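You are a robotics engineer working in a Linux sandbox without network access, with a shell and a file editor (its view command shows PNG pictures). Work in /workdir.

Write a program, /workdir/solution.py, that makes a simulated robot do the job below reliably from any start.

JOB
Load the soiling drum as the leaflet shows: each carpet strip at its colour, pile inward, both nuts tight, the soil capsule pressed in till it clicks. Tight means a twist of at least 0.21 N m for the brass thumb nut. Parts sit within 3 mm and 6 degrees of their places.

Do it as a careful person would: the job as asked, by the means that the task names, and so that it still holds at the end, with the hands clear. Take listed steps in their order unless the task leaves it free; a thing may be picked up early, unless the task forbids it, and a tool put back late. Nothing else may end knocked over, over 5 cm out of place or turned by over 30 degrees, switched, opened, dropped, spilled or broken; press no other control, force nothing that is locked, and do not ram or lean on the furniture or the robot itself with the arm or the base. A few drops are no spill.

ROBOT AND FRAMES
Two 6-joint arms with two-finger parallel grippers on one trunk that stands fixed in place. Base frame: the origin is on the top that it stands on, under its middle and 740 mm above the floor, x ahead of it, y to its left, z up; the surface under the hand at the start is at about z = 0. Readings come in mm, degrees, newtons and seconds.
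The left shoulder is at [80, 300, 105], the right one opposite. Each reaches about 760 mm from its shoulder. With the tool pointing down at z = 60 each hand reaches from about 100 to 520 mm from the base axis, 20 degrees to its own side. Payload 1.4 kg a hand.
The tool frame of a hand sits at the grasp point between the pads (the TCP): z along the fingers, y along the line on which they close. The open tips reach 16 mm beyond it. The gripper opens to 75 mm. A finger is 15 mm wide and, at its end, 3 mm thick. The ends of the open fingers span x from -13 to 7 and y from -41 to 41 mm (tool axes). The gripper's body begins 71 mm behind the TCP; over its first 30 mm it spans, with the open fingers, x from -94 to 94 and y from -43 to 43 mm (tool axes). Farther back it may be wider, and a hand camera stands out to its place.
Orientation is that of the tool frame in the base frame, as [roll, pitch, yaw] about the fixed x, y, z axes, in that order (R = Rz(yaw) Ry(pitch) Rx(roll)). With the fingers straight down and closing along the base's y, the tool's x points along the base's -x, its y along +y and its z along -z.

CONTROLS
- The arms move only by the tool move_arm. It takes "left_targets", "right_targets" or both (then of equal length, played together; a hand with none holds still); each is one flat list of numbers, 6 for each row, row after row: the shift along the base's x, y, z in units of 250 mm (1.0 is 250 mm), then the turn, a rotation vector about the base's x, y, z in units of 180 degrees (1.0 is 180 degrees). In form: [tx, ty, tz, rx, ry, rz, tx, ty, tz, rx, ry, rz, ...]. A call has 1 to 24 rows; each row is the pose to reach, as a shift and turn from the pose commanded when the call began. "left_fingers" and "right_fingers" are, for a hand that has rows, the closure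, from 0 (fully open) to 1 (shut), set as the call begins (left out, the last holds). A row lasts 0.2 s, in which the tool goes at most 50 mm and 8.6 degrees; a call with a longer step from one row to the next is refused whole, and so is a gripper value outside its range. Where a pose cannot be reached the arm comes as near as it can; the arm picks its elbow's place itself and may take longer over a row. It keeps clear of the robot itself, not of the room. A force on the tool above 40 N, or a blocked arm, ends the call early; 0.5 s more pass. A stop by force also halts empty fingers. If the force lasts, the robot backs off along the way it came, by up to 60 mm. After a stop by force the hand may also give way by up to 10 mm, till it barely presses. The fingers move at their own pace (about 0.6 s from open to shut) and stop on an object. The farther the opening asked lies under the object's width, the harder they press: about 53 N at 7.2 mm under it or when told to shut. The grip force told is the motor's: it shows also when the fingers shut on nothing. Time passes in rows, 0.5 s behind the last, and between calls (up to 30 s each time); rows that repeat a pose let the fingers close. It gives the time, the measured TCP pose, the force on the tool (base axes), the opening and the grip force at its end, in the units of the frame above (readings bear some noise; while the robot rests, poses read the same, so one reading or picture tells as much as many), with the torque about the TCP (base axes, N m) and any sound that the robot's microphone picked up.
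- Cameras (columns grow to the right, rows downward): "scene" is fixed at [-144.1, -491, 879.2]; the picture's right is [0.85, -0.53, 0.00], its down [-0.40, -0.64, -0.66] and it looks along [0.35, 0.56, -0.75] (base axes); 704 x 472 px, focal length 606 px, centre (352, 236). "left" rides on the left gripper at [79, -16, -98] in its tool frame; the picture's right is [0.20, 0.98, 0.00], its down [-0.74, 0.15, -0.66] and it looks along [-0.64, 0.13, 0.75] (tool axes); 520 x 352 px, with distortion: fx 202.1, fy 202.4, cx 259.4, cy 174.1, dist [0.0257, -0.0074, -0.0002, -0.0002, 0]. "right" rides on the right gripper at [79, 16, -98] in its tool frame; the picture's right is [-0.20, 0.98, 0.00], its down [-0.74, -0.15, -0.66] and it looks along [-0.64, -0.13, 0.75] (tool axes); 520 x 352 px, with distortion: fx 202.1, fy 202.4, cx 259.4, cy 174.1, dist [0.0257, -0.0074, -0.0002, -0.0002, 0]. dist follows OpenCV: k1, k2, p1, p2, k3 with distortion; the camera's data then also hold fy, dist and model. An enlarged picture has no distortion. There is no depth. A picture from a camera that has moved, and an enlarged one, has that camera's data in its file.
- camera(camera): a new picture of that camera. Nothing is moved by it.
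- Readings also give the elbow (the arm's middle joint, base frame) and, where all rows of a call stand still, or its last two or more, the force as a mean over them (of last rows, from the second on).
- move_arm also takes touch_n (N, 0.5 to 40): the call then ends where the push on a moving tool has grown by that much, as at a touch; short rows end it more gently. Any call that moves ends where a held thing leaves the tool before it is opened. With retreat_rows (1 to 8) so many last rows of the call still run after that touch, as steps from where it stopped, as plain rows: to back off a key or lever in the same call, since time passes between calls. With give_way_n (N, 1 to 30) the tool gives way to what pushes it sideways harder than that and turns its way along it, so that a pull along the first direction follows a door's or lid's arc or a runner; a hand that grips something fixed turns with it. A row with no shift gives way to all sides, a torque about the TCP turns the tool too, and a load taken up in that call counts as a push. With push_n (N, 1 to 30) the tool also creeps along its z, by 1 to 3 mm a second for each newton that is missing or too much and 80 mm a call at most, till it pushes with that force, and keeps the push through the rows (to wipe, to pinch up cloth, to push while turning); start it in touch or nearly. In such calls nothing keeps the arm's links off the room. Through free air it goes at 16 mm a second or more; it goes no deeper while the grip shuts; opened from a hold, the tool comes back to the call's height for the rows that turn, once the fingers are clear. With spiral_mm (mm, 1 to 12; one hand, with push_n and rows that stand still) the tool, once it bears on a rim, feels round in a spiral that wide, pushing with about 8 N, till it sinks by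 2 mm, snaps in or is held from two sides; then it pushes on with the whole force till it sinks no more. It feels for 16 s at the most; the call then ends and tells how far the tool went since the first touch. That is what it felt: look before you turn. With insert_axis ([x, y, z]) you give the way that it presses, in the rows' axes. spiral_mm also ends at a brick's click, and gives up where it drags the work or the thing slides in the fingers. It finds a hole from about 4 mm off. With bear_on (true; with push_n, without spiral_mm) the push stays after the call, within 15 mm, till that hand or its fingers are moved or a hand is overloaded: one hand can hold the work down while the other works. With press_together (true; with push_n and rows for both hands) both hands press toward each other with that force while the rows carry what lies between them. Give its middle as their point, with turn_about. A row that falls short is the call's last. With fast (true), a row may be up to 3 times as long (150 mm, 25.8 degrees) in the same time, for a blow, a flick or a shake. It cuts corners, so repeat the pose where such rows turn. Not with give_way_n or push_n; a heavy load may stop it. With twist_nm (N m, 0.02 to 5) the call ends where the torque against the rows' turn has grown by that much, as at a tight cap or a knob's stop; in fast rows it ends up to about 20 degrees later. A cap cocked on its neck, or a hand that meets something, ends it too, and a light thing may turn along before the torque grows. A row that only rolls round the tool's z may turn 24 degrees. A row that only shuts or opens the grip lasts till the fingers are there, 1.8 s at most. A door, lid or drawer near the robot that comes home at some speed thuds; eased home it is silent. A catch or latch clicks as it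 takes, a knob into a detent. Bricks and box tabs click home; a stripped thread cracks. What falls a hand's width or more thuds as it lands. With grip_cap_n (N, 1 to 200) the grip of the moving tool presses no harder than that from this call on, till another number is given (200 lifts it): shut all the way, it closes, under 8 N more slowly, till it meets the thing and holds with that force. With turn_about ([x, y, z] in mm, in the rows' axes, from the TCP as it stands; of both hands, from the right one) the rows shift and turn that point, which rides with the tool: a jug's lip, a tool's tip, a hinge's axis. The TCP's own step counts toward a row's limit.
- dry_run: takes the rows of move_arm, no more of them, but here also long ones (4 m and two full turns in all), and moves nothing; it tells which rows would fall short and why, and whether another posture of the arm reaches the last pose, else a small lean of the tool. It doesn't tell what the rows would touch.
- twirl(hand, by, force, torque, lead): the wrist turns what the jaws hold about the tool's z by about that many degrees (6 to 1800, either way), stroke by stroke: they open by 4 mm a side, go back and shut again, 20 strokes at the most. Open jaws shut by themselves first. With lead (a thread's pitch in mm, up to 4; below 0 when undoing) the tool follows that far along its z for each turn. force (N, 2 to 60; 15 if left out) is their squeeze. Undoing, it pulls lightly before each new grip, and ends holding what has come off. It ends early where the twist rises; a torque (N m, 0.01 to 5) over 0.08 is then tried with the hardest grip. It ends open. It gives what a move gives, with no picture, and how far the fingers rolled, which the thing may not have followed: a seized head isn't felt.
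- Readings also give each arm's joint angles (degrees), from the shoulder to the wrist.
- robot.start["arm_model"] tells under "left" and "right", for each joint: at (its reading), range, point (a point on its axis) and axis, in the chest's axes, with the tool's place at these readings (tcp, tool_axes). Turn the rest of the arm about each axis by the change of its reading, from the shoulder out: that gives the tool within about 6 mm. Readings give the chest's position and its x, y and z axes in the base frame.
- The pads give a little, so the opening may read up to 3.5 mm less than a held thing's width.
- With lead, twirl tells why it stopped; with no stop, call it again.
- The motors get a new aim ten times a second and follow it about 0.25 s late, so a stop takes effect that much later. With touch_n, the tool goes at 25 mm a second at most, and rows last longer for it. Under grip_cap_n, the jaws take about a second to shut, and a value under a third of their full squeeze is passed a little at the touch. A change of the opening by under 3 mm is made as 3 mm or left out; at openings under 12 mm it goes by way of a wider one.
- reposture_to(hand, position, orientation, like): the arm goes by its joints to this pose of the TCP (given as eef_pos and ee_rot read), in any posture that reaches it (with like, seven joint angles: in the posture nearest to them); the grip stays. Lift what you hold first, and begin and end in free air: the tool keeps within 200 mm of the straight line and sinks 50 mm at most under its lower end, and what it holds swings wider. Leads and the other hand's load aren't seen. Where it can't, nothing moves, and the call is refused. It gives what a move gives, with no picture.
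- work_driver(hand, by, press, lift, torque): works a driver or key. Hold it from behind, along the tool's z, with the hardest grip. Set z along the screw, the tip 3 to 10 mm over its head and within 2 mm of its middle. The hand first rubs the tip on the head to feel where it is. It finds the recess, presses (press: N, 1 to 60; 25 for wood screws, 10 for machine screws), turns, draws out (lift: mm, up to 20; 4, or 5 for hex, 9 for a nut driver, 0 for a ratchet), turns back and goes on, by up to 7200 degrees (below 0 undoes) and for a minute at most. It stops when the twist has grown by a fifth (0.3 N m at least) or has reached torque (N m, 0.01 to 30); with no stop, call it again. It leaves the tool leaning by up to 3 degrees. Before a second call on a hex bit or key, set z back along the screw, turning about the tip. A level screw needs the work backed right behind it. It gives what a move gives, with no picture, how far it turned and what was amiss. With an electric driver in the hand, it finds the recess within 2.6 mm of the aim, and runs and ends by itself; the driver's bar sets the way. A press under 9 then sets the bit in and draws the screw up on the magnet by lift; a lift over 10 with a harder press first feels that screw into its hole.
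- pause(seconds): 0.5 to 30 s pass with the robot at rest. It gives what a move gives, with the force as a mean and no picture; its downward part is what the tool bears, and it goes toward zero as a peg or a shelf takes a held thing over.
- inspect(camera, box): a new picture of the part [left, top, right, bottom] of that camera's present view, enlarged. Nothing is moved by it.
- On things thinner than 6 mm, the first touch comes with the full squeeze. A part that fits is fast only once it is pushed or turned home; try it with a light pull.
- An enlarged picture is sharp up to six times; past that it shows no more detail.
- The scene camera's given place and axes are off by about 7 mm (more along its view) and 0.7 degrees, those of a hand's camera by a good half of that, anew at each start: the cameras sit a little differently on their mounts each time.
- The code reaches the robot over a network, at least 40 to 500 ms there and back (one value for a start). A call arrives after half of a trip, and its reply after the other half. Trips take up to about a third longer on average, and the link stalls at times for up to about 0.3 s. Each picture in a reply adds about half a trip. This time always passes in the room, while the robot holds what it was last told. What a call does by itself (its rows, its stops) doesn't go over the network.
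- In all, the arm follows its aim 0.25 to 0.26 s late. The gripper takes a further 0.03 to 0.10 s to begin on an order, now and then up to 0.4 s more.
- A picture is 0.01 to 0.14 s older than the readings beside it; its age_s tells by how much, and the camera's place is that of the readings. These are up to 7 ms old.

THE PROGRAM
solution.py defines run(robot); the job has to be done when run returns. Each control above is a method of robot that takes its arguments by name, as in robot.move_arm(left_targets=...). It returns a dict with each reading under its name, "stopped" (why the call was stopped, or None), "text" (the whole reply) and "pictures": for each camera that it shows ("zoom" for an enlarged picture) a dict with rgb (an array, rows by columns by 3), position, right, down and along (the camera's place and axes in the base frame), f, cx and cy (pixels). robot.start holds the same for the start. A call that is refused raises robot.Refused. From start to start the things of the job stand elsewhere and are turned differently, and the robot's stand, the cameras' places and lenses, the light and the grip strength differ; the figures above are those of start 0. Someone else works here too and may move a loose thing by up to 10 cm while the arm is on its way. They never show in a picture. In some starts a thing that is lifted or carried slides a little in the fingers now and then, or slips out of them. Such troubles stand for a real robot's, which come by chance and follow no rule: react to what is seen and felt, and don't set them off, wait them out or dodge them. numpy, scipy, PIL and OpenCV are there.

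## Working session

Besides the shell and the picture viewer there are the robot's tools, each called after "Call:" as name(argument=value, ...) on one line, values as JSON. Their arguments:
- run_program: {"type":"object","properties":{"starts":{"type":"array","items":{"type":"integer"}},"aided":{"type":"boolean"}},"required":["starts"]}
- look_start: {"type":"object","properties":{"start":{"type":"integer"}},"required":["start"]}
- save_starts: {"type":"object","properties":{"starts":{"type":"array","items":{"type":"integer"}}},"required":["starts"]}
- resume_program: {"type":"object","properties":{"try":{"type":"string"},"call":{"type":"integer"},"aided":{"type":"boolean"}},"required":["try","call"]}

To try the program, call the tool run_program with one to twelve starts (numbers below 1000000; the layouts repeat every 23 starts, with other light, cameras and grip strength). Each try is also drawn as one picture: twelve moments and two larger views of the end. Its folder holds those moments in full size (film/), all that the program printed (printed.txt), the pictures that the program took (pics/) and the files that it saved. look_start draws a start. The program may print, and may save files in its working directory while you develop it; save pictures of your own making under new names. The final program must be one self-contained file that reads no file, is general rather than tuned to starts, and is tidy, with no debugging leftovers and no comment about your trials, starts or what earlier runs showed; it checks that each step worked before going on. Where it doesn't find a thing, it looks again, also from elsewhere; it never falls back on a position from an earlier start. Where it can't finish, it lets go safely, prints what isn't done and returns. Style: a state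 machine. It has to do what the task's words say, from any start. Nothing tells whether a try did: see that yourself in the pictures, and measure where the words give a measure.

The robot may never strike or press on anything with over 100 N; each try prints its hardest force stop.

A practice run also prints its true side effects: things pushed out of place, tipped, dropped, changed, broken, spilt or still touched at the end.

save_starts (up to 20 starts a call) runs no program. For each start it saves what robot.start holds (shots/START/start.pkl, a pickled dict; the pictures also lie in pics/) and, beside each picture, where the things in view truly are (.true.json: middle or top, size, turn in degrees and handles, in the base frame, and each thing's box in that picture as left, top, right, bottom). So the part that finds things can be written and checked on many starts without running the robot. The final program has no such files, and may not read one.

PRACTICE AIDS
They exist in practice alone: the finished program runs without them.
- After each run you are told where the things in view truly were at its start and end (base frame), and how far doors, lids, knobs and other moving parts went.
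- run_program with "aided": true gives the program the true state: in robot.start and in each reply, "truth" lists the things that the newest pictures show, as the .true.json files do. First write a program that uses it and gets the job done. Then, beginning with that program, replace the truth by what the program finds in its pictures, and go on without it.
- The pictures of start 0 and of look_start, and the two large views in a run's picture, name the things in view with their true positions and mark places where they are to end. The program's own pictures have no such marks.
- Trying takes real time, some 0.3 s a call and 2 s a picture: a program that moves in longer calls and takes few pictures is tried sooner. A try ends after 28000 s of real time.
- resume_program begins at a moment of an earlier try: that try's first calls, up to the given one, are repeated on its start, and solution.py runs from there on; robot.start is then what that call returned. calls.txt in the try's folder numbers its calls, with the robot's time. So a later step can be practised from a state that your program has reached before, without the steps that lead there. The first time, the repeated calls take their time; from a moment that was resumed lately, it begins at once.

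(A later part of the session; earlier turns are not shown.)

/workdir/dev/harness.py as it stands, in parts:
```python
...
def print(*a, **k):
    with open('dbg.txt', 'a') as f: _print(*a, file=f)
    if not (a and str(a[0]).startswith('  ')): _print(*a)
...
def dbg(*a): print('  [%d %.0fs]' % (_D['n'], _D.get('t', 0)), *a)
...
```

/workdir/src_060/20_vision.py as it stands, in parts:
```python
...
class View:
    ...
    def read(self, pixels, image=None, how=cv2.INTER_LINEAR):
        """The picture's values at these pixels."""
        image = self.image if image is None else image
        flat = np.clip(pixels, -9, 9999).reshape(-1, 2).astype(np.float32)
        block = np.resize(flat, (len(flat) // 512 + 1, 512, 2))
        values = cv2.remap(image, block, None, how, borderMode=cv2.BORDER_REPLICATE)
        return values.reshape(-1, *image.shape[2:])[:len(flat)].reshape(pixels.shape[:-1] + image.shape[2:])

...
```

Call:
run_program(starts=[449,450,451,452,453,454,455,456,457,458,459,460], aided=true)

```text
start 449: the program ran to its end; ended at 1419 s after 843 calls; force stops 0; side effects: none; picture: runs/060_start449/film.png
truly, at the start (base frame, mm): cream carpet strip middle [312.0, 285.0, 48.0], turned -90.0 degrees; red carpet strip middle [312.0, 375.0, 48.0], turned -90.0 degrees; cream carpet strip middle [358.0, 285.0, 48.0], turned -90.0 degrees; red carpet strip middle [358.0, 375.0, 48.0], turned -90.0 degrees; cream carpet strip middle [404.0, 285.0, 48.0], turned -90.0 degrees; red carpet strip middle [404.0, 375.0, 48.0], turned -90.0 degrees; orange seal ring middle [420.0, 546.0, 8.0], turned -67.0 degrees; clear drum lid middle [371.0, -156.0, 17.0], turned -89.0 degrees; brass thumb nut middle [179.0, -65.0, 10.0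], turned -74.0 degrees; brass thumb nut middle [87.0, -115.0, 10.0], turned -57.0 degrees; soil capsule middle [240.0, 440.0, 34.0], turned -90.0 degrees; notebook middle [575.0, -370.0, 7.0], turned -86.0 degrees; soiling drum middle [295.0, 110.0, 61.0], turned -90.0 degrees; leaflet middle [588.0, 110.0, 133.0], turned -90.0 degrees
truly, at the end (base frame, mm): cream carpet strip middle [269.0, 66.0, 49.0], turned 150.0 degrees; red carpet strip middle [244.0, 111.0, 49.0], turned 90.0 degrees; cream carpet strip middle [269.0, 154.0, 49.0], turned 30.0 degrees; red carpet strip middle [320.0, 65.0, 49.0], turned -150.0 degrees; cream carpet strip middle [346.0, 110.0, 49.0], turned -90.0 degrees; red carpet strip middle [320.0, 155.0, 49.0], turned -30.0 degrees; studded tumbler middle [295.0, 110.0, 25.0], turned -90.0 degrees; orange seal ring middle [295.0, 111.0, 86.0], turned -135.0 degrees; clear drum lid middle [296.0, 109.0, 111.0], turned -90.0 degrees; brass thumb nut middle [295.0, 23.0, 112.0], turned -101.0 degrees; brass thumb nut middle [295.0, 197.0, 112.0], turned -118.0 degrees; soil capsule middle [296.0, 109.0, 118.0], turned -56.0 degrees; soiling drum middle [295.0, 110.0, 61.0], turned -90.0 degrees; notebook middle [575.0, -370.0, 7.0], turned -86.0 degrees
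DROP thumb nut 1 55 after 0
thumb nut 1, place: dropped
thumb nut 1, check: it is not in its place
DROP thumb nut 2 83 after 0
thumb nut 2, place: dropped
thumb nut 2, check: it is not in its place
DROP thumb nut 2 52 after 2
thumb nut 2, place: dropped
thumb nut 2, check: it is not in its place
DROP soil capsule 94 after 0
soil capsule, place: dropped
soil capsule, check: it is not in its place
DROP soil capsule 77 after 2
soil capsule, place: dropped
soil capsule, check: it is not in its place
soil capsule, secure: it is not pressed home
real 1974 s cpu 70 s calls 843 robot 1419 s

start 450: the program ran to its end; ended at 1681 s after 1124 calls; force stops 0; side effects: none; picture: runs/060_start450/film.png
truly, at the start (base frame, mm): cream carpet strip middle [312.0, 285.0, 48.0], turned -90.0 degrees; red carpet strip middle [312.0, 375.0, 48.0], turned -90.0 degrees; cream carpet strip middle [358.0, 285.0, 48.0], turned -90.0 degrees; red carpet strip middle [358.0, 375.0, 48.0], turned -90.0 degrees; cream carpet strip middle [404.0, 285.0, 48.0], turned -90.0 degrees; red carpet strip middle [404.0, 375.0, 48.0], turned -90.0 degrees; studded tumbler middle [128.0, -149.0, 19.0], turned -94.0 degrees; orange seal ring middle [293.0, 562.0, 8.0], turned -88.0 degrees; clear drum lid middle [365.0, -140.0, 17.0], turned -90.0 degrees; brass thumb nut middle [146.0, 29.0, 10.0], turned -86.0 degrees; brass thumb nut middle [208.0, -58.0, 10.0], turned -92.0 degrees; leaflet middle [552.0, 200.0, 133.0], turned -83.0 degrees; notebook middle [575.0, -370.0, 7.0], turned -86.0 degrees; soiling drum middle [295.0, 110.0, 61.0], turned -90.0 degrees
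truly, at the end (base frame, mm): cream carpet strip middle [269.0, 66.0, 49.0], turned 150.0 degrees; red carpet strip middle [244.0, 109.0, 49.0], turned 90.0 degrees; cream carpet strip middle [269.0, 154.0, 49.0], turned 30.0 degrees; red carpet strip middle [320.0, 65.0, 49.0], turned -150.0 degrees; cream carpet strip middle [346.0, 111.0, 49.0], turned -90.0 degrees; red carpet strip middle [321.0, 154.0, 49.0], turned -30.0 degrees; studded tumbler middle [293.0, 109.0, 25.0], turned -90.0 degrees; orange seal ring middle [295.0, 109.0, 86.0], turned -170.0 degrees; clear drum lid middle [295.0, 110.0, 111.0], turned -90.0 degrees; brass thumb nut middle [295.0, 23.0, 112.0], turned 119.0 degrees; brass thumb nut middle [295.0, 197.0, 112.0], turned -120.0 degrees; soil capsule middle [295.0, 111.0, 118.0], turned 63.0 degrees; soiling drum middle [295.0, 110.0, 61.0], turned -90.0 degrees; leaflet middle [552.0, 200.0, 133.0], turned -83.0 degrees; notebook middle [575.0, -370.0, 7.0], turned -86.0 degrees
seal ring, place: it slipped out of the hand
seal ring, check: it is not in its place
DROP thumb nut 1 68 after 0
thumb nut 1, place: dropped
thumb nut 1, check: it is not in its place
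DROP thumb nut 2 108 after 2
thumb nut 2, place: dropped
thumb nut 2, check: it is not in its place
DROP thumb nut 2 113 after 3
thumb nut 2, place: dropped
thumb nut 2, check: it is not in its place
DROP soil capsule 76 after 0
soil capsule, place: dropped
soil capsule, check: it is not in its place
soil capsule, draw_out: it slipped out of the hand
soil capsule, check: it is not in its place
DROP soil capsule 95 after 6
soil capsule, place: dropped
soil capsule, check: it is not in its place
real 2317 s cpu 156 s calls 1124 robot 1681 s

start 451: the program ran to its end; ended at 1348 s after 896 calls; force stops 0; side effects: none; picture: runs/060_start451/film.png
truly, at the start (base frame, mm): cream carpet strip middle [312.0, 285.0, 48.0], turned -90.0 degrees; red carpet strip middle [312.0, 375.0, 48.0], turned -90.0 degrees; cream carpet strip middle [358.0, 285.0, 48.0], turned -90.0 degrees; red carpet strip middle [358.0, 375.0, 48.0], turned -90.0 degrees; cream carpet strip middle [404.0, 285.0, 48.0], turned -90.0 degrees; red carpet strip middle [404.0, 375.0, 48.0], turned -90.0 degrees; studded tumbler middle [163.0, -220.0, 19.0], turned -116.0 degrees; orange seal ring middle [362.0, 510.0, 8.0], turned -94.0 degrees; clear drum lid middle [376.0, -156.0, 17.0], turned -90.0 degrees; brass thumb nut middle [89.0, 2.0, 10.0], turned -67.0 degrees; brass thumb nut middle [228.0, -72.0, 10.0], turned -125.0 degrees; soil capsule middle [240.0, 440.0, 34.0], turned -90.0 degrees; leaflet middle [592.0, 180.0, 133.0], turned -90.0 degrees; notebook middle [575.0, -370.0, 7.0], turned -86.0 degrees; soiling drum middle [295.0, 110.0, 61.0], turned -90.0 degrees
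truly, at the end (base frame, mm): cream carpet strip middle [269.0, 66.0, 49.0], turned 150.0 degrees; red carpet strip middle [244.0, 110.0, 49.0], turned 90.0 degrees; cream carpet strip middle [269.0, 154.0, 49.0], turned 30.0 degrees; red carpet strip middle [320.0, 65.0, 49.0], turned -150.0 degrees; cream carpet strip middle [346.0, 110.0, 49.0], turned -90.0 degrees; red carpet strip middle [321.0, 154.0, 49.0], turned -30.0 degrees; studded tumbler middle [294.0, 111.0, 25.0], turned -89.0 degrees; orange seal ring middle [295.0, 111.0, 86.0], turned -163.0 degrees; clear drum lid middle [294.0, 109.0, 111.0], turned -90.0 degrees; brass thumb nut middle [295.0, 197.0, 112.0], turned 46.0 degrees; brass thumb nut middle [295.0, 23.0, 112.0], turned -150.0 degrees; soil capsule middle [294.0, 109.0, 118.0], turned 150.0 degrees; soiling drum middle [295.0, 110.0, 61.0], turned -90.0 degrees; notebook middle [575.0, -370.0, 7.0], turned -86.0 degrees; leaflet middle [592.0, 180.0, 133.0], turned -90.0 degrees
DROP thumb nut 1 101 after 1
thumb nut 1, place: dropped
thumb nut 1, check: it is not in its place
DROP thumb nut 2 58 after 0
thumb nut 2, place: dropped
thumb nut 2, check: it is not in its place
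DROP thumb nut 2 55 after 2
thumb nut 2, place: dropped
thumb nut 2, check: it is not in its place
DROP soil capsule 95 after 0
soil capsule, place: dropped
soil capsule, check: it is not in its place
DROP soil capsule 67 after 3
soil capsule, place: dropped
soil capsule, check: it is not in its place
real 1943 s cpu 79 s calls 896 robot 1348 s

start 452: the program ran to its end; ended at 779 s after 495 calls; force stops 0; side effects: so nut1 is still touched; picture: runs/060_start452/film.png
truly, at the start (base frame, mm): cream carpet strip middle [312.0, 285.0, 48.0], turned -90.0 degrees; red carpet strip middle [312.0, 375.0, 48.0], turned -90.0 degrees; cream carpet strip middle [358.0, 285.0, 48.0], turned -90.0 degrees; red carpet strip middle [358.0, 375.0, 48.0], turned -90.0 degrees; cream carpet strip middle [404.0, 285.0, 48.0], turned -90.0 degrees; red carpet strip middle [404.0, 375.0, 48.0], turned -90.0 degrees; studded tumbler middle [138.0, -210.0, 19.0], turned -88.0 degrees; orange seal ring middle [393.0, 552.0, 8.0], turned -96.0 degrees; clear drum lid middle [375.0, -149.0, 17.0], turned -92.0 degrees; brass thumb nut middle [129.0, -18.0, 10.0], turned -54.0 degrees; brass thumb nut middle [232.0, -174.0, 10.0], turned -112.0 degrees; soil capsule middle [240.0, 440.0, 34.0], turned -90.0 degrees; notebook middle [575.0, -370.0, 7.0], turned -86.0 degrees; soiling drum middle [295.0, 110.0, 61.0], turned -90.0 degrees; leaflet middle [591.0, 135.0, 133.0], turned -90.0 degrees
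truly, at the end (base frame, mm): cream carpet strip middle [269.0, 66.0, 49.0], turned 150.0 degrees; red carpet strip middle [244.0, 111.0, 49.0], turned 90.0 degrees; cream carpet strip middle [269.0, 154.0, 49.0], turned 30.0 degrees; red carpet strip middle [320.0, 66.0, 49.0], turned -150.0 degrees; cream carpet strip middle [346.0, 111.0, 49.0], turned -90.0 degrees; red carpet strip middle [321.0, 154.0, 49.0], turned -30.0 degrees; studded tumbler middle [294.0, 109.0, 25.0], turned -90.0 degrees; orange seal ring middle [295.0, 110.0, 86.0], turned -168.0 degrees; clear drum lid middle [294.0, 110.0, 111.0], turned -90.0 degrees; brass thumb nut middle [295.0, 197.0, 112.0], turned -113.0 degrees; brass thumb nut middle [233.0, -173.0, 101.0], turned -112.0 degrees; soil capsule middle [240.0, 440.0, 34.0], turned -90.0 degrees; soiling drum middle [295.0, 110.0, 61.0], turned -90.0 degrees; notebook middle [575.0, -370.0, 7.0], turned -86.0 degrees
DROP thumb nut 1 114 after 0
thumb nut 1, place: dropped
thumb nut 1, check: it is not in its place
Traceback (most recent call last):
  File "solution.py", line 2533, in run
    main(job)
    ~~~~^^^^^
  File "solution.py", line 2554, in main
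    arm.glide(nudged(arm.raised(arm.tool,arm.tool[2,3]+40),np.r_[rnd.uniform(-8,8),rnd.uniform(-8,8),0,0,0,0]),20,left_fingers=rnd.uniform(0.5,0.6))
    ~~~~~~~~~^^^^^^^^^^^^^^^^^^^^^^^^^^^^^^^^^^^^^^^^^^^^^^^^^^^^^^^^^^^^^^^^^^^^^^^^^^^^^^^^^^^^^^^^^^^^^^^^^^^^^^^^^^^^^^^^^^^^^^^^^^^^^^^^^^^^^^^
  File "solution.py", line 905, in glide
    raise OutOfReach("a line is out of the %s arm's reach" % self.side)
<run_path>.OutOfReach: a line is out of the left arm's reach

real 1103 s cpu 43 s calls 495 robot 779 s

start 453: the program ran to its end; ended at 1122 s after 758 calls; force stops 0; side effects: none; picture: runs/060_start453/film.png
truly, at the start (base frame, mm): cream carpet strip middle [312.0, 285.0, 48.0], turned -90.0 degrees; red carpet strip middle [312.0, 375.0, 48.0], turned -90.0 degrees; cream carpet strip middle [358.0, 285.0, 48.0], turned -90.0 degrees; red carpet strip middle [358.0, 375.0, 48.0], turned -90.0 degrees; cream carpet strip middle [404.0, 285.0, 48.0], turned -90.0 degrees; red carpet strip middle [404.0, 375.0, 48.0], turned -90.0 degrees; studded tumbler middle [126.0, -91.0, 19.0], turned -128.0 degrees; orange seal ring middle [484.0, 533.0, 8.0], turned -109.0 degrees; clear drum lid middle [371.0, -138.0, 17.0], turned -88.0 degrees; brass thumb nut middle [213.0, -24.0, 10.0], turned -116.0 degrees; brass thumb nut middle [224.0, -130.0, 10.0], turned -95.0 degrees; soil capsule middle [240.0, 440.0, 34.0], turned -90.0 degrees; notebook middle [575.0, -370.0, 7.0], turned -86.0 degrees; soiling drum middle [295.0, 110.0, 61.0], turned -90.0 degrees; leaflet middle [588.0, 117.0, 133.0], turned -89.0 degrees
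truly, at the end (base frame, mm): cream carpet strip middle [269.0, 66.0, 49.0], turned 150.0 degrees; red carpet strip middle [244.0, 111.0, 49.0], turned 90.0 degrees; cream carpet strip middle [270.0, 155.0, 49.0], turned 30.0 degrees; red carpet strip middle [321.0, 65.0, 49.0], turned -150.0 degrees; cream carpet strip middle [346.0, 110.0, 49.0], turned -90.0 degrees; red carpet strip middle [321.0, 154.0, 49.0], turned -30.0 degrees; studded tumbler middle [294.0, 110.0, 25.0], turned -90.0 degrees; orange seal ring middle [295.0, 109.0, 86.0], turned -174.0 degrees; clear drum lid middle [295.0, 109.0, 111.0], turned -90.0 degrees; brass thumb nut middle [295.0, 23.0, 112.0], turned -90.0 degrees; brass thumb nut middle [295.0, 197.0, 112.0], turned -123.0 degrees; soil capsule middle [295.0, 109.0, 118.0], turned -128.0 degrees; soiling drum middle [295.0, 110.0, 61.0], turned -90.0 degrees; notebook middle [575.0, -370.0, 7.0], turned -86.0 degrees; leaflet middle [588.0, 117.0, 133.0], turned -89.0 degrees
DROP thumb nut 1 81 after 0
thumb nut 1, place: dropped
thumb nut 1, check: it is not in its place
DROP thumb nut 2 40 after 0
thumb nut 2, place: dropped
thumb nut 2, check: it is not in its place
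DROP thumb nut 2 110 after 2
thumb nut 2, place: dropped
thumb nut 2, check: it is not in its place
DROP soil capsule 85 after 0
soil capsule, place: dropped
soil capsule, check: it is not in its place
DROP soil capsule 108 after 2
soil capsule, place: dropped
soil capsule, check: it is not in its place
real 1694 s cpu 61 s calls 758 robot 1122 s

start 454: the program ran to its end; ended at 1404 s after 832 calls; force stops 0; side effects: none; picture: runs/060_start454/film.png
truly, at the start (base frame, mm): cream carpet strip middle [312.0, 285.0, 48.0], turned -90.0 degrees; red carpet strip middle [312.0, 375.0, 48.0], turned -90.0 degrees; cream carpet strip middle [358.0, 285.0, 48.0], turned -90.0 degrees; red carpet strip middle [358.0, 375.0, 48.0], turned -90.0 degrees; cream carpet strip middle [404.0, 285.0, 48.0], turned -90.0 degrees; red carpet strip middle [404.0, 375.0, 48.0], turned -90.0 degrees; studded tumbler middle [186.0, -214.0, 19.0], turned -90.0 degrees; orange seal ring middle [473.0, 529.0, 8.0], turned -73.0 degrees; clear drum lid middle [365.0, -140.0, 17.0], turned -90.0 degrees; brass thumb nut middle [185.0, -68.0, 10.0], turned -109.0 degrees; brass thumb nut middle [87.0, -45.0, 10.0], turned -72.0 degrees; notebook middle [575.0, -370.0, 7.0], turned -86.0 degrees; soiling drum middle [295.0, 110.0, 61.0], turned -90.0 degrees; leaflet middle [582.0, 146.0, 133.0], turned -90.0 degrees
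truly, at the end (base frame, mm): cream carpet strip middle [269.0, 66.0, 49.0], turned 150.0 degrees; red carpet strip middle [244.0, 111.0, 49.0], turned 90.0 degrees; cream carpet strip middle [270.0, 154.0, 49.0], turned 30.0 degrees; red carpet strip middle [320.0, 66.0, 49.0], turned -150.0 degrees; cream carpet strip middle [346.0, 111.0, 49.0], turned -90.0 degrees; red carpet strip middle [321.0, 155.0, 49.0], turned -30.0 degrees; studded tumbler middle [294.0, 109.0, 25.0], turned 30.0 degrees; orange seal ring middle [295.0, 109.0, 86.0], turned -137.0 degrees; clear drum lid middle [296.0, 109.0, 111.0], turned -90.0 degrees; brass thumb nut middle [295.0, 23.0, 112.0], turned -143.0 degrees; brass thumb nut middle [295.0, 197.0, 112.0], turned 1.0 degrees; soil capsule middle [198.0, 393.0, 12.0], turned 135.0 degrees; soiling drum middle [295.0, 110.0, 61.0], turned -90.0 degrees; notebook middle [575.0, -370.0, 7.0], turned -86.0 degrees; leaflet middle [582.0, 146.0, 133.0], turned -90.0 degrees
DROP thumb nut 1 75 after 0
thumb nut 1, place: dropped
thumb nut 1, check: it is not in its place
DROP thumb nut 2 99 after 0
thumb nut 2, place: dropped
thumb nut 2, check: it is not in its place
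DROP thumb nut 2 75 after 2
thumb nut 2, place: dropped
thumb nut 2, check: it is not in its place
DROP soil capsule 108 after 0
soil capsule, place: dropped
soil capsule, check: it is not in its place
DROP soil capsule 109 after 2
soil capsule, place: dropped
soil capsule, check: it is not in its place
soil capsule, draw_out: the grip missed
soil capsule, draw_out: the grip missed
soil capsule, draw_out: the grip missed
soil capsule, draw_out: the grip missed
soil capsule, draw_out: the grip missed
soil capsule, draw_out: the grip missed
Not done: soil capsule
real 1997 s cpu 81 s calls 832 robot 1404 s

start 455: the program ran to its end; ended at 1638 s after 967 calls; force stops 0; side effects: none; picture: runs/060_start455/film.png
truly, at the start (base frame, mm): cream carpet strip middle [312.0, 285.0, 48.0], turned -90.0 degrees; red carpet strip middle [312.0, 375.0, 48.0], turned -90.0 degrees; cream carpet strip middle [358.0, 285.0, 48.0], turned -90.0 degrees; red carpet strip middle [358.0, 375.0, 48.0], turned -90.0 degrees; cream carpet strip middle [404.0, 285.0, 48.0], turned -90.0 degrees; red carpet strip middle [404.0, 375.0, 48.0], turned -90.0 degrees; studded tumbler middle [112.0, -163.0, 19.0], turned -83.0 degrees; orange seal ring middle [380.0, 523.0, 8.0], turned -96.0 degrees; clear drum lid middle [374.0, -133.0, 17.0], turned -89.0 degrees; brass thumb nut middle [93.0, 34.0, 10.0], turned -75.0 degrees; brass thumb nut middle [203.0, -28.0, 10.0], turned -123.0 degrees; soil capsule middle [240.0, 440.0, 34.0], turned -90.0 degrees; notebook middle [575.0, -370.0, 7.0], turned -86.0 degrees; soiling drum middle [295.0, 110.0, 61.0], turned -90.0 degrees; leaflet middle [588.0, 110.0, 133.0], turned -90.0 degrees
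truly, at the end (base frame, mm): red carpet strip middle [244.0, 110.0, 49.0], turned 90.0 degrees; cream carpet strip middle [269.0, 154.0, 49.0], turned 30.0 degrees; red carpet strip middle [320.0, 65.0, 49.0], turned -150.0 degrees; cream carpet strip middle [346.0, 110.0, 49.0], turned -90.0 degrees; red carpet strip middle [320.0, 155.0, 49.0], turned -30.0 degrees; orange seal ring middle [295.0, 111.0, 86.0], turned -168.0 degrees; clear drum lid middle [295.0, 109.0, 111.0], turned -90.0 degrees; brass thumb nut middle [295.0, 197.0, 112.0], turned 51.0 degrees; brass thumb nut middle [243.0, 11.0, 13.0], turned 20.0 degrees; soil capsule middle [240.0, 440.0, 34.0], turned -90.0 degrees; soiling drum middle [295.0, 110.0, 61.0], turned -90.0 degrees; notebook middle [575.0, -370.0, 7.0], turned -86.0 degrees; leaflet middle [588.0, 110.0, 133.0], turned -90.0 degrees
tumbler, check: it is not in its place
DROP thumb nut 1 84 after 1
thumb nut 1, place: dropped
thumb nut 1, check: it is not in its place
DROP thumb nut 2 47 after 0
thumb nut 2, place: dropped
thumb nut 2, check: it is not in its place
thumb nut 2, draw_out: it is no longer where it was
thumb nut 2, find: it cannot be gripped where it lies
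thumb nut 2, draw_out: it is no longer where it was
thumb nut 2, find: it cannot be gripped where it lies
thumb nut 2, draw_out: it is no longer where it was
thumb nut 2, find: it cannot be gripped where it lies
Not done: thumb nut 2, soil capsule
real 2433 s cpu 393 s calls 967 robot 1638 s

start 456: the program ran to its end; ended at 1479 s after 939 calls; force stops 1, the hardest at 40 N; side effects: none; picture: runs/060_start456/film.png
truly, at the start (base frame, mm): cream carpet strip middle [312.0, 285.0, 48.0], turned -90.0 degrees; red carpet strip middle [312.0, 375.0, 48.0], turned -90.0 degrees; cream carpet strip middle [358.0, 285.0, 48.0], turned -90.0 degrees; red carpet strip middle [358.0, 375.0, 48.0], turned -90.0 degrees; cream carpet strip middle [404.0, 285.0, 48.0], turned -90.0 degrees; red carpet strip middle [404.0, 375.0, 48.0], turned -90.0 degrees; studded tumbler middle [149.0, -141.0, 19.0], turned -74.0 degrees; orange seal ring middle [470.0, 517.0, 8.0], turned -85.0 degrees; clear drum lid middle [370.0, -158.0, 17.0], turned -93.0 degrees; brass thumb nut middle [226.0, -93.0, 10.0], turned -76.0 degrees; brass thumb nut middle [183.0, -34.0, 10.0], turned -110.0 degrees; soil capsule middle [240.0, 440.0, 34.0], turned -90.0 degrees; notebook middle [575.0, -370.0, 7.0], turned -86.0 degrees; soiling drum middle [295.0, 110.0, 61.0], turned -90.0 degrees; leaflet middle [588.0, 83.0, 133.0], turned -90.0 degrees
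truly, at the end (base frame, mm): cream carpet strip middle [270.0, 66.0, 49.0], turned 150.0 degrees; red carpet strip middle [244.0, 111.0, 49.0], turned 90.0 degrees; cream carpet strip middle [270.0, 155.0, 49.0], turned 30.0 degrees; red carpet strip middle [320.0, 65.0, 49.0], turned -150.0 degrees; cream carpet strip middle [346.0, 110.0, 49.0], turned -90.0 degrees; red carpet strip middle [321.0, 154.0, 49.0], turned -30.0 degrees; studded tumbler middle [295.0, 109.0, 25.0], turned 30.0 degrees; orange seal ring middle [295.0, 110.0, 86.0], turned -147.0 degrees; clear drum lid middle [295.0, 109.0, 111.0], turned -89.0 degrees; brass thumb nut middle [295.0, 197.0, 112.0], turned -115.0 degrees; brass thumb nut middle [295.0, 23.0, 112.0], turned -133.0 degrees; soil capsule middle [295.0, 109.0, 118.0], turned 15.0 degrees; soiling drum middle [295.0, 110.0, 61.0], turned -90.0 degrees; notebook middle [575.0, -370.0, 7.0], turned -86.0 degrees
DROP thumb nut 1 116 after 0
thumb nut 1, place: dropped
thumb nut 1, check: it is not in its place
DROP thumb nut 2 116 after 0
thumb nut 2, place: dropped
thumb nut 2, check: it is not in its place
DROP thumb nut 2 44 after 2
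thumb nut 2, place: dropped
thumb nut 2, check: it is not in its place
DROP soil capsule 43 after 0
soil capsule, place: dropped
soil capsule, check: it is not in its place
DROP soil capsule 90 after 2
soil capsule, place: dropped
soil capsule, check: it is not in its place
soil capsule, draw_out: it is no longer where it was
real 2045 s cpu 77 s calls 939 robot 1479 s

start 457: the program ran to its end; ended at 1447 s after 785 calls; force stops 0; side effects: none; picture: runs/060_start457/film.png
truly, at the start (base frame, mm): cream carpet strip middle [312.0, 285.0, 48.0], turned -90.0 degrees; red carpet strip middle [312.0, 375.0, 48.0], turned -90.0 degrees; cream carpet strip middle [358.0, 285.0, 48.0], turned -90.0 degrees; red carpet strip middle [358.0, 375.0, 48.0], turned -90.0 degrees; cream carpet strip middle [404.0, 285.0, 48.0], turned -90.0 degrees; red carpet strip middle [404.0, 375.0, 48.0], turned -90.0 degrees; studded tumbler middle [125.0, -185.0, 19.0], turned -99.0 degrees; orange seal ring middle [315.0, 567.0, 8.0], turned -92.0 degrees; clear drum lid middle [365.0, -140.0, 17.0], turned -90.0 degrees; brass thumb nut middle [200.0, -58.0, 10.0], turned -106.0 degrees; brass thumb nut middle [147.0, -90.0, 10.0], turned -51.0 degrees; soil capsule middle [240.0, 440.0, 34.0], turned -90.0 degrees; leaflet middle [563.0, 201.0, 133.0], turned -90.0 degrees; notebook middle [575.0, -370.0, 7.0], turned -86.0 degrees; soiling drum middle [295.0, 110.0, 61.0], turned -90.0 degrees
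truly, at the end (base frame, mm): cream carpet strip middle [269.0, 66.0, 49.0], turned 150.0 degrees; red carpet strip middle [244.0, 110.0, 49.0], turned 90.0 degrees; cream carpet strip middle [269.0, 154.0, 49.0], turned 30.0 degrees; red carpet strip middle [320.0, 65.0, 49.0], turned -150.0 degrees; cream carpet strip middle [346.0, 110.0, 49.0], turned -90.0 degrees; red carpet strip middle [321.0, 154.0, 49.0], turned -30.0 degrees; studded tumbler middle [294.0, 110.0, 25.0], turned -90.0 degrees; orange seal ring middle [295.0, 110.0, 86.0], turned -173.0 degrees; clear drum lid middle [295.0, 109.0, 111.0], turned -90.0 degrees; brass thumb nut middle [295.0, 23.0, 112.0], turned -139.0 degrees; brass thumb nut middle [295.0, 197.0, 112.0], turned -103.0 degrees; soil capsule middle [295.0, 109.0, 118.0], turned -113.0 degrees; soiling drum middle [295.0, 110.0, 61.0], turned -90.0 degrees; leaflet middle [563.0, 201.0, 133.0], turned -90.0 degrees; notebook middle [575.0, -370.0, 7.0], turned -86.0 degrees
DROP thumb nut 1 77 after 0
thumb nut 1, place: dropped
thumb nut 1, check: it is not in its place
DROP thumb nut 2 102 after 0
thumb nut 2, place: dropped
thumb nut 2, check: it is not in its place
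DROP thumb nut 2 101 after 2
thumb nut 2, place: dropped
thumb nut 2, check: it is not in its place
DROP soil capsule 70 after 0
soil capsule, place: dropped
soil capsule, check: it is not in its place
DROP soil capsule 106 after 2
soil capsule, place: dropped
soil capsule, check: it is not in its place
real 1941 s cpu 59 s calls 785 robot 1447 s

start 458: the program ran to its end; ended at 987 s after 559 calls; force stops 0; side effects: so nut1 is still touched; picture: runs/060_start458/film.png
truly, at the start (base frame, mm): cream carpet strip middle [312.0, 285.0, 48.0], turned -90.0 degrees; red carpet strip middle [312.0, 375.0, 48.0], turned -90.0 degrees; cream carpet strip middle [358.0, 285.0, 48.0], turned -90.0 degrees; red carpet strip middle [358.0, 375.0, 48.0], turned -90.0 degrees; cream carpet strip middle [404.0, 285.0, 48.0], turned -90.0 degrees; red carpet strip middle [404.0, 375.0, 48.0], turned -90.0 degrees; studded tumbler middle [137.0, -224.0, 19.0], turned -91.0 degrees; orange seal ring middle [389.0, 564.0, 8.0], turned -94.0 degrees; clear drum lid middle [365.0, -140.0, 17.0], turned -90.0 degrees; brass thumb nut middle [156.0, -25.0, 10.0], turned -57.0 degrees; brass thumb nut middle [108.0, -109.0, 10.0], turned -98.0 degrees; soil capsule middle [240.0, 440.0, 34.0], turned -90.0 degrees; notebook middle [575.0, -370.0, 7.0], turned -86.0 degrees; soiling drum middle [295.0, 110.0, 61.0], turned -90.0 degrees; leaflet middle [584.0, 117.0, 133.0], turned -88.0 degrees
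truly, at the end (base frame, mm): cream carpet strip middle [269.0, 66.0, 49.0], turned 150.0 degrees; red carpet strip middle [244.0, 111.0, 49.0], turned 90.0 degrees; cream carpet strip middle [270.0, 155.0, 49.0], turned 30.0 degrees; red carpet strip middle [320.0, 66.0, 49.0], turned -150.0 degrees; cream carpet strip middle [346.0, 110.0, 49.0], turned -90.0 degrees; red carpet strip middle [320.0, 155.0, 49.0], turned -30.0 degrees; studded tumbler middle [295.0, 109.0, 25.0], turned 29.0 degrees; orange seal ring middle [295.0, 109.0, 86.0], turned -168.0 degrees; clear drum lid middle [294.0, 109.0, 111.0], turned -90.0 degrees; brass thumb nut middle [295.0, 197.0, 112.0], turned -79.0 degrees; brass thumb nut middle [201.0, -202.0, 134.0], turned 55.0 degrees; soil capsule middle [240.0, 440.0, 34.0], turned -90.0 degrees; soiling drum middle [295.0, 110.0, 61.0], turned -90.0 degrees; notebook middle [575.0, -370.0, 7.0], turned -86.0 degrees
DROP thumb nut 1 119 after 0
thumb nut 1, place: dropped
thumb nut 1, check: it is not in its place
Traceback (most recent call last):
  File "solution.py", line 2533, in run
    main(job)
    ~~~~^^^^^
  File "solution.py", line 2554, in main
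    arm.glide(nudged(arm.raised(arm.tool,arm.tool[2,3]+40),np.r_[rnd.uniform(-8,8),rnd.uniform(-8,8),0,0,0,0]),20,left_fingers=rnd.uniform(0.5,0.6))
    ~~~~~~~~~^^^^^^^^^^^^^^^^^^^^^^^^^^^^^^^^^^^^^^^^^^^^^^^^^^^^^^^^^^^^^^^^^^^^^^^^^^^^^^^^^^^^^^^^^^^^^^^^^^^^^^^^^^^^^^^^^^^^^^^^^^^^^^^^^^^^^^^
  File "solution.py", line 905, in glide
    raise OutOfReach("a line is out of the %s arm's reach" % self.side)
<run_path>.OutOfReach: a line is out of the left arm's reach

real 1373 s cpu 57 s calls 559 robot 987 s

start 459: the program ran to its end; ended at 1504 s after 928 calls; force stops 0; side effects: none; picture: runs/060_start459/film.png
truly, at the start (base frame, mm): cream carpet strip middle [312.0, 285.0, 48.0], turned -90.0 degrees; red carpet strip middle [312.0, 375.0, 48.0], turned -90.0 degrees; cream carpet strip middle [358.0, 285.0, 48.0], turned -90.0 degrees; red carpet strip middle [358.0, 375.0, 48.0], turned -90.0 degrees; cream carpet strip middle [404.0, 285.0, 48.0], turned -90.0 degrees; red carpet strip middle [404.0, 375.0, 48.0], turned -90.0 degrees; orange seal ring middle [440.0, 520.0, 8.0], turned -81.0 degrees; clear drum lid middle [365.0, -140.0, 17.0], turned -90.0 degrees; brass thumb nut middle [126.0, 26.0, 10.0], turned -94.0 degrees; brass thumb nut middle [139.0, -116.0, 10.0], turned -106.0 degrees; soil capsule middle [240.0, 440.0, 34.0], turned -90.0 degrees; notebook middle [575.0, -370.0, 7.0], turned -86.0 degrees; soiling drum middle [295.0, 110.0, 61.0], turned -90.0 degrees; leaflet middle [579.0, 113.0, 133.0], turned -90.0 degrees
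truly, at the end (base frame, mm): cream carpet strip middle [269.0, 66.0, 49.0], turned 150.0 degrees; red carpet strip middle [244.0, 110.0, 49.0], turned 90.0 degrees; cream carpet strip middle [269.0, 154.0, 49.0], turned 30.0 degrees; red carpet strip middle [320.0, 66.0, 49.0], turned -150.0 degrees; cream carpet strip middle [346.0, 110.0, 49.0], turned -90.0 degrees; red carpet strip middle [320.0, 155.0, 49.0], turned -30.0 degrees; studded tumbler middle [294.0, 109.0, 25.0], turned -92.0 degrees; orange seal ring middle [295.0, 110.0, 86.0], turned -146.0 degrees; clear drum lid middle [295.0, 110.0, 111.0], turned -89.0 degrees; brass thumb nut middle [295.0, 23.0, 112.0], turned 72.0 degrees; brass thumb nut middle [295.0, 197.0, 112.0], turned -116.0 degrees; soil capsule middle [295.0, 110.0, 118.0], turned -127.0 degrees; soiling drum middle [295.0, 110.0, 61.0], turned -90.0 degrees; notebook middle [575.0, -370.0, 7.0], turned -86.0 degrees; leaflet middle [579.0, 113.0, 133.0], turned -90.0 degrees
lid, pick: it is no longer where it was
DROP thumb nut 1 55 after 0
thumb nut 1, place: dropped
thumb nut 1, check: it is not in its place
DROP thumb nut 2 69 after 0
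thumb nut 2, place: dropped
thumb nut 2, check: it is not in its place
DROP thumb nut 2 47 after 2
thumb nut 2, place: dropped
thumb nut 2, check: it is not in its place
DROP soil capsule 47 after 0
soil capsule, place: dropped
soil capsule, check: it is not in its place
DROP soil capsule 73 after 2
soil capsule, place: dropped
soil capsule, check: it is not in its place
real 2052 s cpu 77 s calls 928 robot 1504 s

start 460: the program ran to its end; ended at 1465 s after 805 calls; force stops 0; side effects: none; picture: runs/060_start460/film.png
truly, at the start (base frame, mm): cream carpet strip middle [312.0, 285.0, 48.0], turned -90.0 degrees; red carpet strip middle [312.0, 375.0, 48.0], turned -90.0 degrees; cream carpet strip middle [358.0, 285.0, 48.0], turned -90.0 degrees; red carpet strip middle [358.0, 375.0, 48.0], turned -90.0 degrees; cream carpet strip middle [404.0, 285.0, 48.0], turned -90.0 degrees; red carpet strip middle [404.0, 375.0, 48.0], turned -90.0 degrees; studded tumbler middle [182.0, -219.0, 19.0], turned -75.0 degrees; orange seal ring middle [385.0, 550.0, 8.0], turned -78.0 degrees; clear drum lid middle [365.0, -140.0, 17.0], turned -90.0 degrees; brass thumb nut middle [187.0, -66.0, 10.0], turned -84.0 degrees; brass thumb nut middle [127.0, -92.0, 10.0], turned -62.0 degrees; soil capsule middle [240.0, 440.0, 34.0], turned -90.0 degrees; leaflet middle [557.0, 214.0, 133.0], turned -91.0 degrees; notebook middle [575.0, -370.0, 7.0], turned -86.0 degrees; soiling drum middle [295.0, 110.0, 61.0], turned -90.0 degrees
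truly, at the end (base frame, mm): cream carpet strip middle [269.0, 66.0, 49.0], turned 150.0 degrees; red carpet strip middle [244.0, 110.0, 49.0], turned 90.0 degrees; cream carpet strip middle [269.0, 154.0, 49.0], turned 30.0 degrees; red carpet strip middle [321.0, 66.0, 49.0], turned -150.0 degrees; cream carpet strip middle [346.0, 111.0, 49.0], turned -90.0 degrees; red carpet strip middle [321.0, 155.0, 49.0], turned -30.0 degrees; studded tumbler middle [295.0, 110.0, 25.0], turned -89.0 degrees; orange seal ring middle [295.0, 111.0, 86.0], turned -151.0 degrees; clear drum lid middle [295.0, 110.0, 111.0], turned -90.0 degrees; brass thumb nut middle [295.0, 23.0, 112.0], turned -86.0 degrees; brass thumb nut middle [295.0, 197.0, 112.0], turned -41.0 degrees; soil capsule middle [295.0, 109.0, 118.0], turned -149.0 degrees; soiling drum middle [295.0, 110.0, 61.0], turned -90.0 degrees; leaflet middle [557.0, 214.0, 133.0], turned -91.0 degrees; notebook middle [575.0, -370.0, 7.0], turned -86.0 degrees
DROP thumb nut 1 90 after 0
thumb nut 1, place: dropped
thumb nut 1, check: it is not in its place
thumb nut 2, pick: it is no longer where it was
DROP thumb nut 2 117 after 1
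thumb nut 2, place: dropped
thumb nut 2, check: it is not in its place
DROP thumb nut 2 93 after 2
thumb nut 2, place: dropped
thumb nut 2, check: it is not in its place
DROP soil capsule 101 after 0
soil capsule, place: dropped
soil capsule, check: it is not in its place
DROP soil capsule 65 after 2
soil capsule, place: dropped
soil capsule, check: it is not in its place
real 1955 s cpu 71 s calls 805 robot 1464 s
```

```bash
cd /workdir && f(){ grep -v "every row\|would fall\|stops so far\|stopped in row.*changed\|==" runs/060_start$1/dbg.txt | sed 's/np.float64//g' | cut -c1-190; }; echo 454; f 454 | tail -n 62 | grep -v TRUTH | head -22; echo 449; f 449 | tail -n 48; echo 456;  f 456 | grep -B12 -A6 "passed its limit" | head -40
```

```text
454
   [679] heard: thud, thud
DROP soil capsule 109 after 2
soil capsule, place: dropped
  [686 1181s] drum left [-0.17 -0.11  0.13 -0.06 -0.06 -0.06] 239 0.58
  [687 1181s] capsule [  0.08   0.25 160.76   0.14   0.07  -0.  ] 0.15
soil capsule, check: it is not in its place
  [695 1192s] ways 0.19 {84: (0.76), 90: (0.36), 180: (0.13)}
  [695 1192s] fit soil capsule [ 174.6   384.15   16.32  109.33   15.88 -126.01] [  1.95  15.15 -47.68] 70 0.76
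  [698 1192s] grasp left True [180.57 387.94  23.13] -15.511066643096598 24.0
  [702 1200s] place [163.78 -56.63  24.05]
  [706 1209s] fit soil capsule [ 174.6   384.06   15.63  110.32   15.2  -126.04] [ 0.69  0.09 -0.06] 72 0.83
  [708 1211s] fit soil capsule [ 174.06  384.68   16.28  108.95   13.73 -128.45] [-0.6  -0.74  0.43] 77 0.94
  [711 1216s] take soil capsule 31.5 [ 0.46  1.06 -0.47  0.    0.   -0.17]
soil capsule, draw_out: the grip missed
  [719 1228s] ways 0.45 {84: (0.68), 90: (0.63), 180: (0.17)}
  [719 1228s] fit soil capsule [ 177.02  380.9    14.95  110.34   17.41 -123.69] [ -5.12   2.9  -49.05] 46 0.68
  [721 1228s] grasp left True [184.65 384.41  22.62] -14.082781008892407 11.999999999999972
  [724 1236s] place [182.91 -60.74  23.3 ]
  [728 1244s] fit soil capsule [ 177.09  381.18   15.9   107.6    16.21 -126.58] [-0.96 -0.25 -0.05] 72 0.81
  [730 1246s] fit soil capsule [ 176.41  381.41   16.62  109.36   17.11 -124.6 ] [-0.61 -0.41  0.69] 68 0.91
  [733 1251s] take soil capsule 31.7 [-0.01 -0.47 -0.13  0.2   0.03  0.07]
soil capsule, draw_out: the grip missed
449
  [762 1305s] fit soil capsule [111.64 -46.12  59.95  -0.15  -0.02   0.02] [ 1.28 -5.52 -0.05] 54 1.0
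  [763 1305s] grasp left False [111.17 -43.74  61.15] -78.7505956275088 14.0
  [763 1305s] TRUTH [('brass t', [295.0, 23.0, 112.0], -101, 0), ('brass t', [295.0, 197.0, 112.0], -118, 0), ('soil ca', [107.0, -62.0, 30.0], -98, 0)]
  [767 1314s] ways 1.0 {84: 0, 90: 0, 180: 0}
  [767 1314s] fit soil capsule [110.9  -48.34  60.68  -0.05   0.05   0.02] [-0.75 -2.22  0.73] 54 1.0
  [769 1316s] ways 1.0 {84: 0, 90: 0, 180: 0}
  [769 1316s] fit soil capsule [110.1  -48.66  60.74  -0.19  -0.09   0.02] [-0.8  -0.32  0.05] 54 1.0
  [774 1324s] take soil capsule 25.4 [-1.01 -0.14 -1.09  0.17  0.21 -0.18]
  [779 1331s] drum left [-1.03  0.44 -0.26 -0.01  0.01 -0.08] 250 0.6
  [780 1331s] bore [ 0.67 -0.8   0.    0.    0.   -0.  ] 0.5833333333333334
  [781 1331s] held [ 0.01 -0.1   0.62 -2.18 -0.7  -0.  ] 0.71 25.4
  [785 1338s] aim [ 1.04  0.84 -1.53  0.16  0.12  0.12]
  [787 1341s] in [  0.74  -0.6  172.57  -1.14  -1.06  40.76] [ 0.6 -0.6  3.5]
  [792 1348s] drum left [ 1.1   0.09  0.11  0.02 -0.19  0.12] 259 0.6
  [793 1348s] capsule [  0.43  -0.64 173.61  -0.99  -1.6    0.  ] 1.0
  [796 1355s] capsule [  0.53  -0.27 173.45  -0.85  -1.39  -0.  ] 0.93
  [798 1356s] capsule [  0.49  -0.46 173.68  -0.29  -1.1    0.  ] 0.93
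  [800 1360s] [  1.53  -1.66 172.06] [0.5 0.1 6.3] 12.356412459421591
  [801 1361s] [  1.68  -1.62 171.46] [0.5 0.3 6.6] 13.150714703297439
  [802 1362s] [  2.01  -1.89 171.11] [ 0.3  0.4 10. ] 13.74560979204685
  [803 1364s] [  2.2   -2.01 170.64] [-0.8 -1.1 12.5] 14.638574699054203
  [804 1365s] [  1.65  -1.15 164.53] [-0.4  1.5 11.3] 14.046655642552793
  [805 1366s] [  1.8   -1.25 164.3 ] [-1.   0.4 13.9] 14.739373318594062
  [806 1368s] [  1.86  -1.47 164.05] [-1.1  0.8 16.3] 15.334301488084748
  [807 1369s] [  1.88  -1.6  163.83] [-1.6  0.3 18. ] 16.031281358485415
  [808 1371s] [  1.99  -1.6  163.39] [-1.9  1.2 21.5] 16.62667637954158
  [809 1372s] [  2.2   -1.95 160.82] [-2.3  2.5 22.5] 16.725942930532966
  [810 1373s] [  2.27  -1.77 159.46] [-2.8  2.6 24.2] 17.223013475681455
  [811 1375s] [  1.91  -1.27 158.25] [-4.5  2.7 27. ] 17.522141793510855
  [812 1376s] [  1.78  -1.54 157.98] [-3.6  2.9 29.6] 18.017690176946388
  [816 1382s] drum left [-0.1  -0.18 -0.23 -0.34 -0.02 -0.3 ] 262 0.61
  [817 1382s] capsule [ -0.02  -0.74 164.47   0.44   0.34   0.  ] 1.0
soil capsule, secure: it is not pressed home
  [822 1388s] drum left [-1.18  0.03  0.13  0.17  0.12  0.14] 261 0.64
  [823 1388s] capsule [  0.1   -0.46 164.22  -0.26  -0.28   0.  ] 1.0
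  [827 1397s] capsule [  0.65  -0.29 164.08  -1.    -1.07  -0.  ] 0.93
  [828 1397s] capsule [  0.77  -0.39 164.11  -0.19  -0.3    0.  ] 0.93
  [830 1400s] [  1.33  -0.32 164.03] [-0.9 -0.5  4.5] 9.475203660852173
  [831 1402s] [  1.27  -0.59 163.87] [ 0.3 -0.7  8.8] 10.07224073720127
  [832 1403s] [  1.88  -1.29 163.65] [-0.4 -0.3 11.3] 11.261442706385907
  [833 1404s] [  2.45  -1.51 163.27] [-0.3  0.1 14.5] 11.757790064389354
  [834 1406s] [  2.64  -1.43 162.84] [ 1.3  0.4 15. ] 12.849441976981865
  [835 1407s] [  2.65  -1.69 162.39] [-0.7  0.7 17.5] 13.047605918162532
   [836] heard: snap
  [836 1409s] [  1.3   -0.78 147.7 ] [-0.2  0.9 12.8] 11.379052841412062
  [841 1415s] drum left [ 0.16 -0.06  0.05 -0.09  0.07 -0.23] 269 0.65
  [842 1415s] capsule [ -0.21  -0.59 148.13   0.41  -0.44  -0.  ] 1.0
real 1974 s cpu 70 s calls 843 robot 1419 s
456
  [921 1455s] [ -0.85  -2.98 172.36] [ 0.1 -0.4  4.6] 11.82576530741062
  [922 1456s] [ -0.55  -3.42 171.56] [ 0.  -0.3  7.6] 12.428487407528621
  [923 1457s] [ -1.24  -2.57 165.68] [-1.   1.4  5.7] 12.334363329522091
  [924 1459s] [ -1.21  -2.67 165.5 ] [-0.7 -0.2  9.6] 13.027521888568856
  [925 1460s] [ -0.63  -3.1  164.8 ] [-0.3  0.9 11.9] 13.621587833693184
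  [926 1461s] [ -0.52  -3.02 164.36] [-1.4  0.2 13.3] 14.515095599902594
  [927 1462s] [ -0.5   -3.12 163.89] [-0.6  1.3 14.2] 14.722060206732436
  [928 1464s] [ -0.41  -3.23 163.16] [-1.   1.  17.2] 15.614410675951206
  [929 1465s] [ -0.37  -3.61 162.66] [-1.8  2.  19.6] 16.21642788268639
  [930 1466s] [ -0.05  -3.76 160.94] [-2.1  2.  21.8] 16.613363064785517
  [931 1468s] [  0.24  -3.83 159.12] [-2.4  2.6 22.8] 17.01028684248695
  [932 1469s] [ -0.34  -3.28 157.55] [-3.5  2.6 25.1] 17.112333776326494
   [933] stopped: stopped in row 2 (left hand): the force on the tool passed its limit at 40 N (the readings are from after the stop); the commanded pose is now the measured one
   [933] heard: snap
   [933] stopped in row 2 (left hand): the force on the tool passed its limit at 40 N (the readings are from after the stop); the commanded pose is now the measured one
   [934] left hand out of reach, approached as far as the arm can: row 5 (row 5: joint 4 at its end (1 is at the shoulder); short by 7.0 mm and 0.0 degrees)
  [937 1475s] drum left [ 0.18  0.41 -0.11 -0.32  0.16 -0.15] 241 0.58
  [938 1475s] capsule [ -0.24  -0.91 148.1    0.92  -0.85  -0.  ] 0.98
real 2045 s cpu 77 s calls 939 robot 1479 s
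```

```bash
cd /workdir && python3 - <<'EOF'
import glob,re
for f in sorted(glob.glob('runs/05[0567]_*/dbg.txt')+glob.glob('runs/060_*/dbg.txt')+glob.glob('runs/048_*/dbg.txt')):
    t=open(f).read()
    if '== secure soil capsule' not in t: continue
    out=[]
    for seg in t.split('== secure soil capsule')[1:]:
        rows=re.findall(r'\] \[\s*(\S+)\s+(\S+)\s+(\S+)\s*\] \[\s*(\S+)\s+(\S+)\s+(\S+)\s*\] (\S+)',seg)
        rows=[[float(x) for x in r] for r in rows]
        if rows: out.append('n=%d z0=%.0f tilt %.0f>%.0f F=%.0f xy=(%.1f,%.1f) %s'%(len(rows),rows[0][2],rows[0][6],max(r[6] for r in rows),max(r[5] for r in rows),rows[0][0],rows[0][1],'snap' if 'snap' in seg else '-'))
    print(f[5:17],' | '.join(out))
EOF
```

```text
048_start156 n=8 z0=172 tilt 4>7 F=16 xy=(-2.7,2.1) snap
048_start160 n=8 z0=172 tilt 8>11 F=17 xy=(0.9,-1.0) snap
048_start164 n=8 z0=171 tilt 5>7 F=14 xy=(-0.8,-0.4) snap
048_start165 n=9 z0=172 tilt 8>10 F=15 xy=(1.4,1.1) snap
048_start170 n=9 z0=172 tilt 3>7 F=20 xy=(-1.9,3.4) snap
048_start171 n=8 z0=172 tilt 4>7 F=16 xy=(-1.2,0.5) snap
048_start172 n=13 z0=172 tilt 12>18 F=28 xy=(2.2,-1.4) - | n=6 z0=164 tilt 7>11 F=15 xy=(0.6,0.1) snap
048_start173 n=13 z0=173 tilt 12>18 F=28 xy=(2.1,-2.2) - | n=6 z0=164 tilt 9>12 F=15 xy=(0.0,0.3) snap
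048_start18/ n=8 z0=171 tilt 5>8 F=15 xy=(-1.9,2.0) snap
048_start3/d n=8 z0=172 tilt 4>7 F=14 xy=(-1.8,3.0) snap
048_start303 n=9 z0=172 tilt 8>11 F=16 xy=(2.0,-0.3) snap
048_start313 n=13 z0=172 tilt 12>18 F=28 xy=(2.9,-2.6) - | n=7 z0=164 tilt 7>9 F=15 xy=(0.8,0.6) snap
056_start186 n=8 z0=171 tilt 7>9 F=13 xy=(1.0,0.9) snap
056_start187 n=8 z0=171 tilt 4>7 F=16 xy=(0.0,1.0) snap
056_start188 n=8 z0=172 tilt 8>11 F=15 xy=(-0.8,1.6) snap
056_start189 n=8 z0=172 tilt 6>8 F=16 xy=(-0.8,0.1) snap
056_start190 n=9 z0=171 tilt 7>10 F=15 xy=(-0.5,1.6) snap
056_start191 n=8 z0=172 tilt 9>12 F=16 xy=(1.3,2.3) snap
056_start192 n=9 z0=172 tilt 8>11 F=15 xy=(0.1,0.1) snap
056_start193 n=10 z0=172 tilt 3>8 F=24 xy=(-3.6,4.5) snap
056_start194 n=8 z0=172 tilt 3>6 F=13 xy=(-1.8,2.2) snap
056_start195 n=11 z0=172 tilt 12>17 F=22 xy=(1.5,-0.4) snap
056_start196 n=10 z0=172 tilt 12>16 F=21 xy=(1.7,-1.4) snap
056_start197 n=8 z0=172 tilt 9>11 F=15 xy=(-1.0,1.4) snap
057_start199 n=9 z0=172 tilt 6>8 F=15 xy=(-0.7,2.5) snap
057_start200 n=8 z0=171 tilt 5>7 F=14 xy=(0.1,-0.7) snap
057_start201 n=9 z0=171 tilt 7>10 F=15 xy=(-0.1,1.7) snap
057_start202 n=8 z0=171 tilt 4>7 F=16 xy=(-0.9,1.1) snap
057_start203 n=10 z0=172 tilt 12>16 F=19 xy=(1.3,0.1) snap
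057_start204 n=8 z0=172 tilt 7>10 F=16 xy=(1.7,0.0) snap
057_start205 n=8 z0=172 tilt 7>8 F=13 xy=(1.0,0.9) snap
057_start206 n=8 z0=172 tilt 8>11 F=16 xy=(1.0,-0.8) snap
057_start207 n=9 z0=172 tilt 8>11 F=16 xy=(0.7,0.3) snap
057_start208 n=9 z0=173 tilt 4>7 F=15 xy=(-0.4,-1.4) snap
057_start209 n=8 z0=171 tilt 7>10 F=16 xy=(1.5,-0.7) snap
060_start449 n=13 z0=172 tilt 12>18 F=30 xy=(1.5,-1.7) - | n=7 z0=164 tilt 9>13 F=18 xy=(1.3,-0.3) snap
060_start450 n=8 z0=171 tilt 8>10 F=12 xy=(-2.5,3.0) snap
060_start451 n=9 z0=172 tilt 9>12 F=15 xy=(-1.9,-2.0) snap
060_start453 n=8 z0=171 tilt 5>8 F=15 xy=(-1.9,0.2) snap
060_start456 n=12 z0=172 tilt 12>17 F=25 xy=(-0.8,-3.0) snap
060_start457 n=8 z0=171 tilt 7>9 F=14 xy=(0.3,0.5) snap
060_start459 n=8 z0=172 tilt 8>10 F=14 xy=(0.5,-0.3) snap
060_start460 n=8 z0=171 tilt 8>11 F=16 xy=(1.3,-1.5) snap
```

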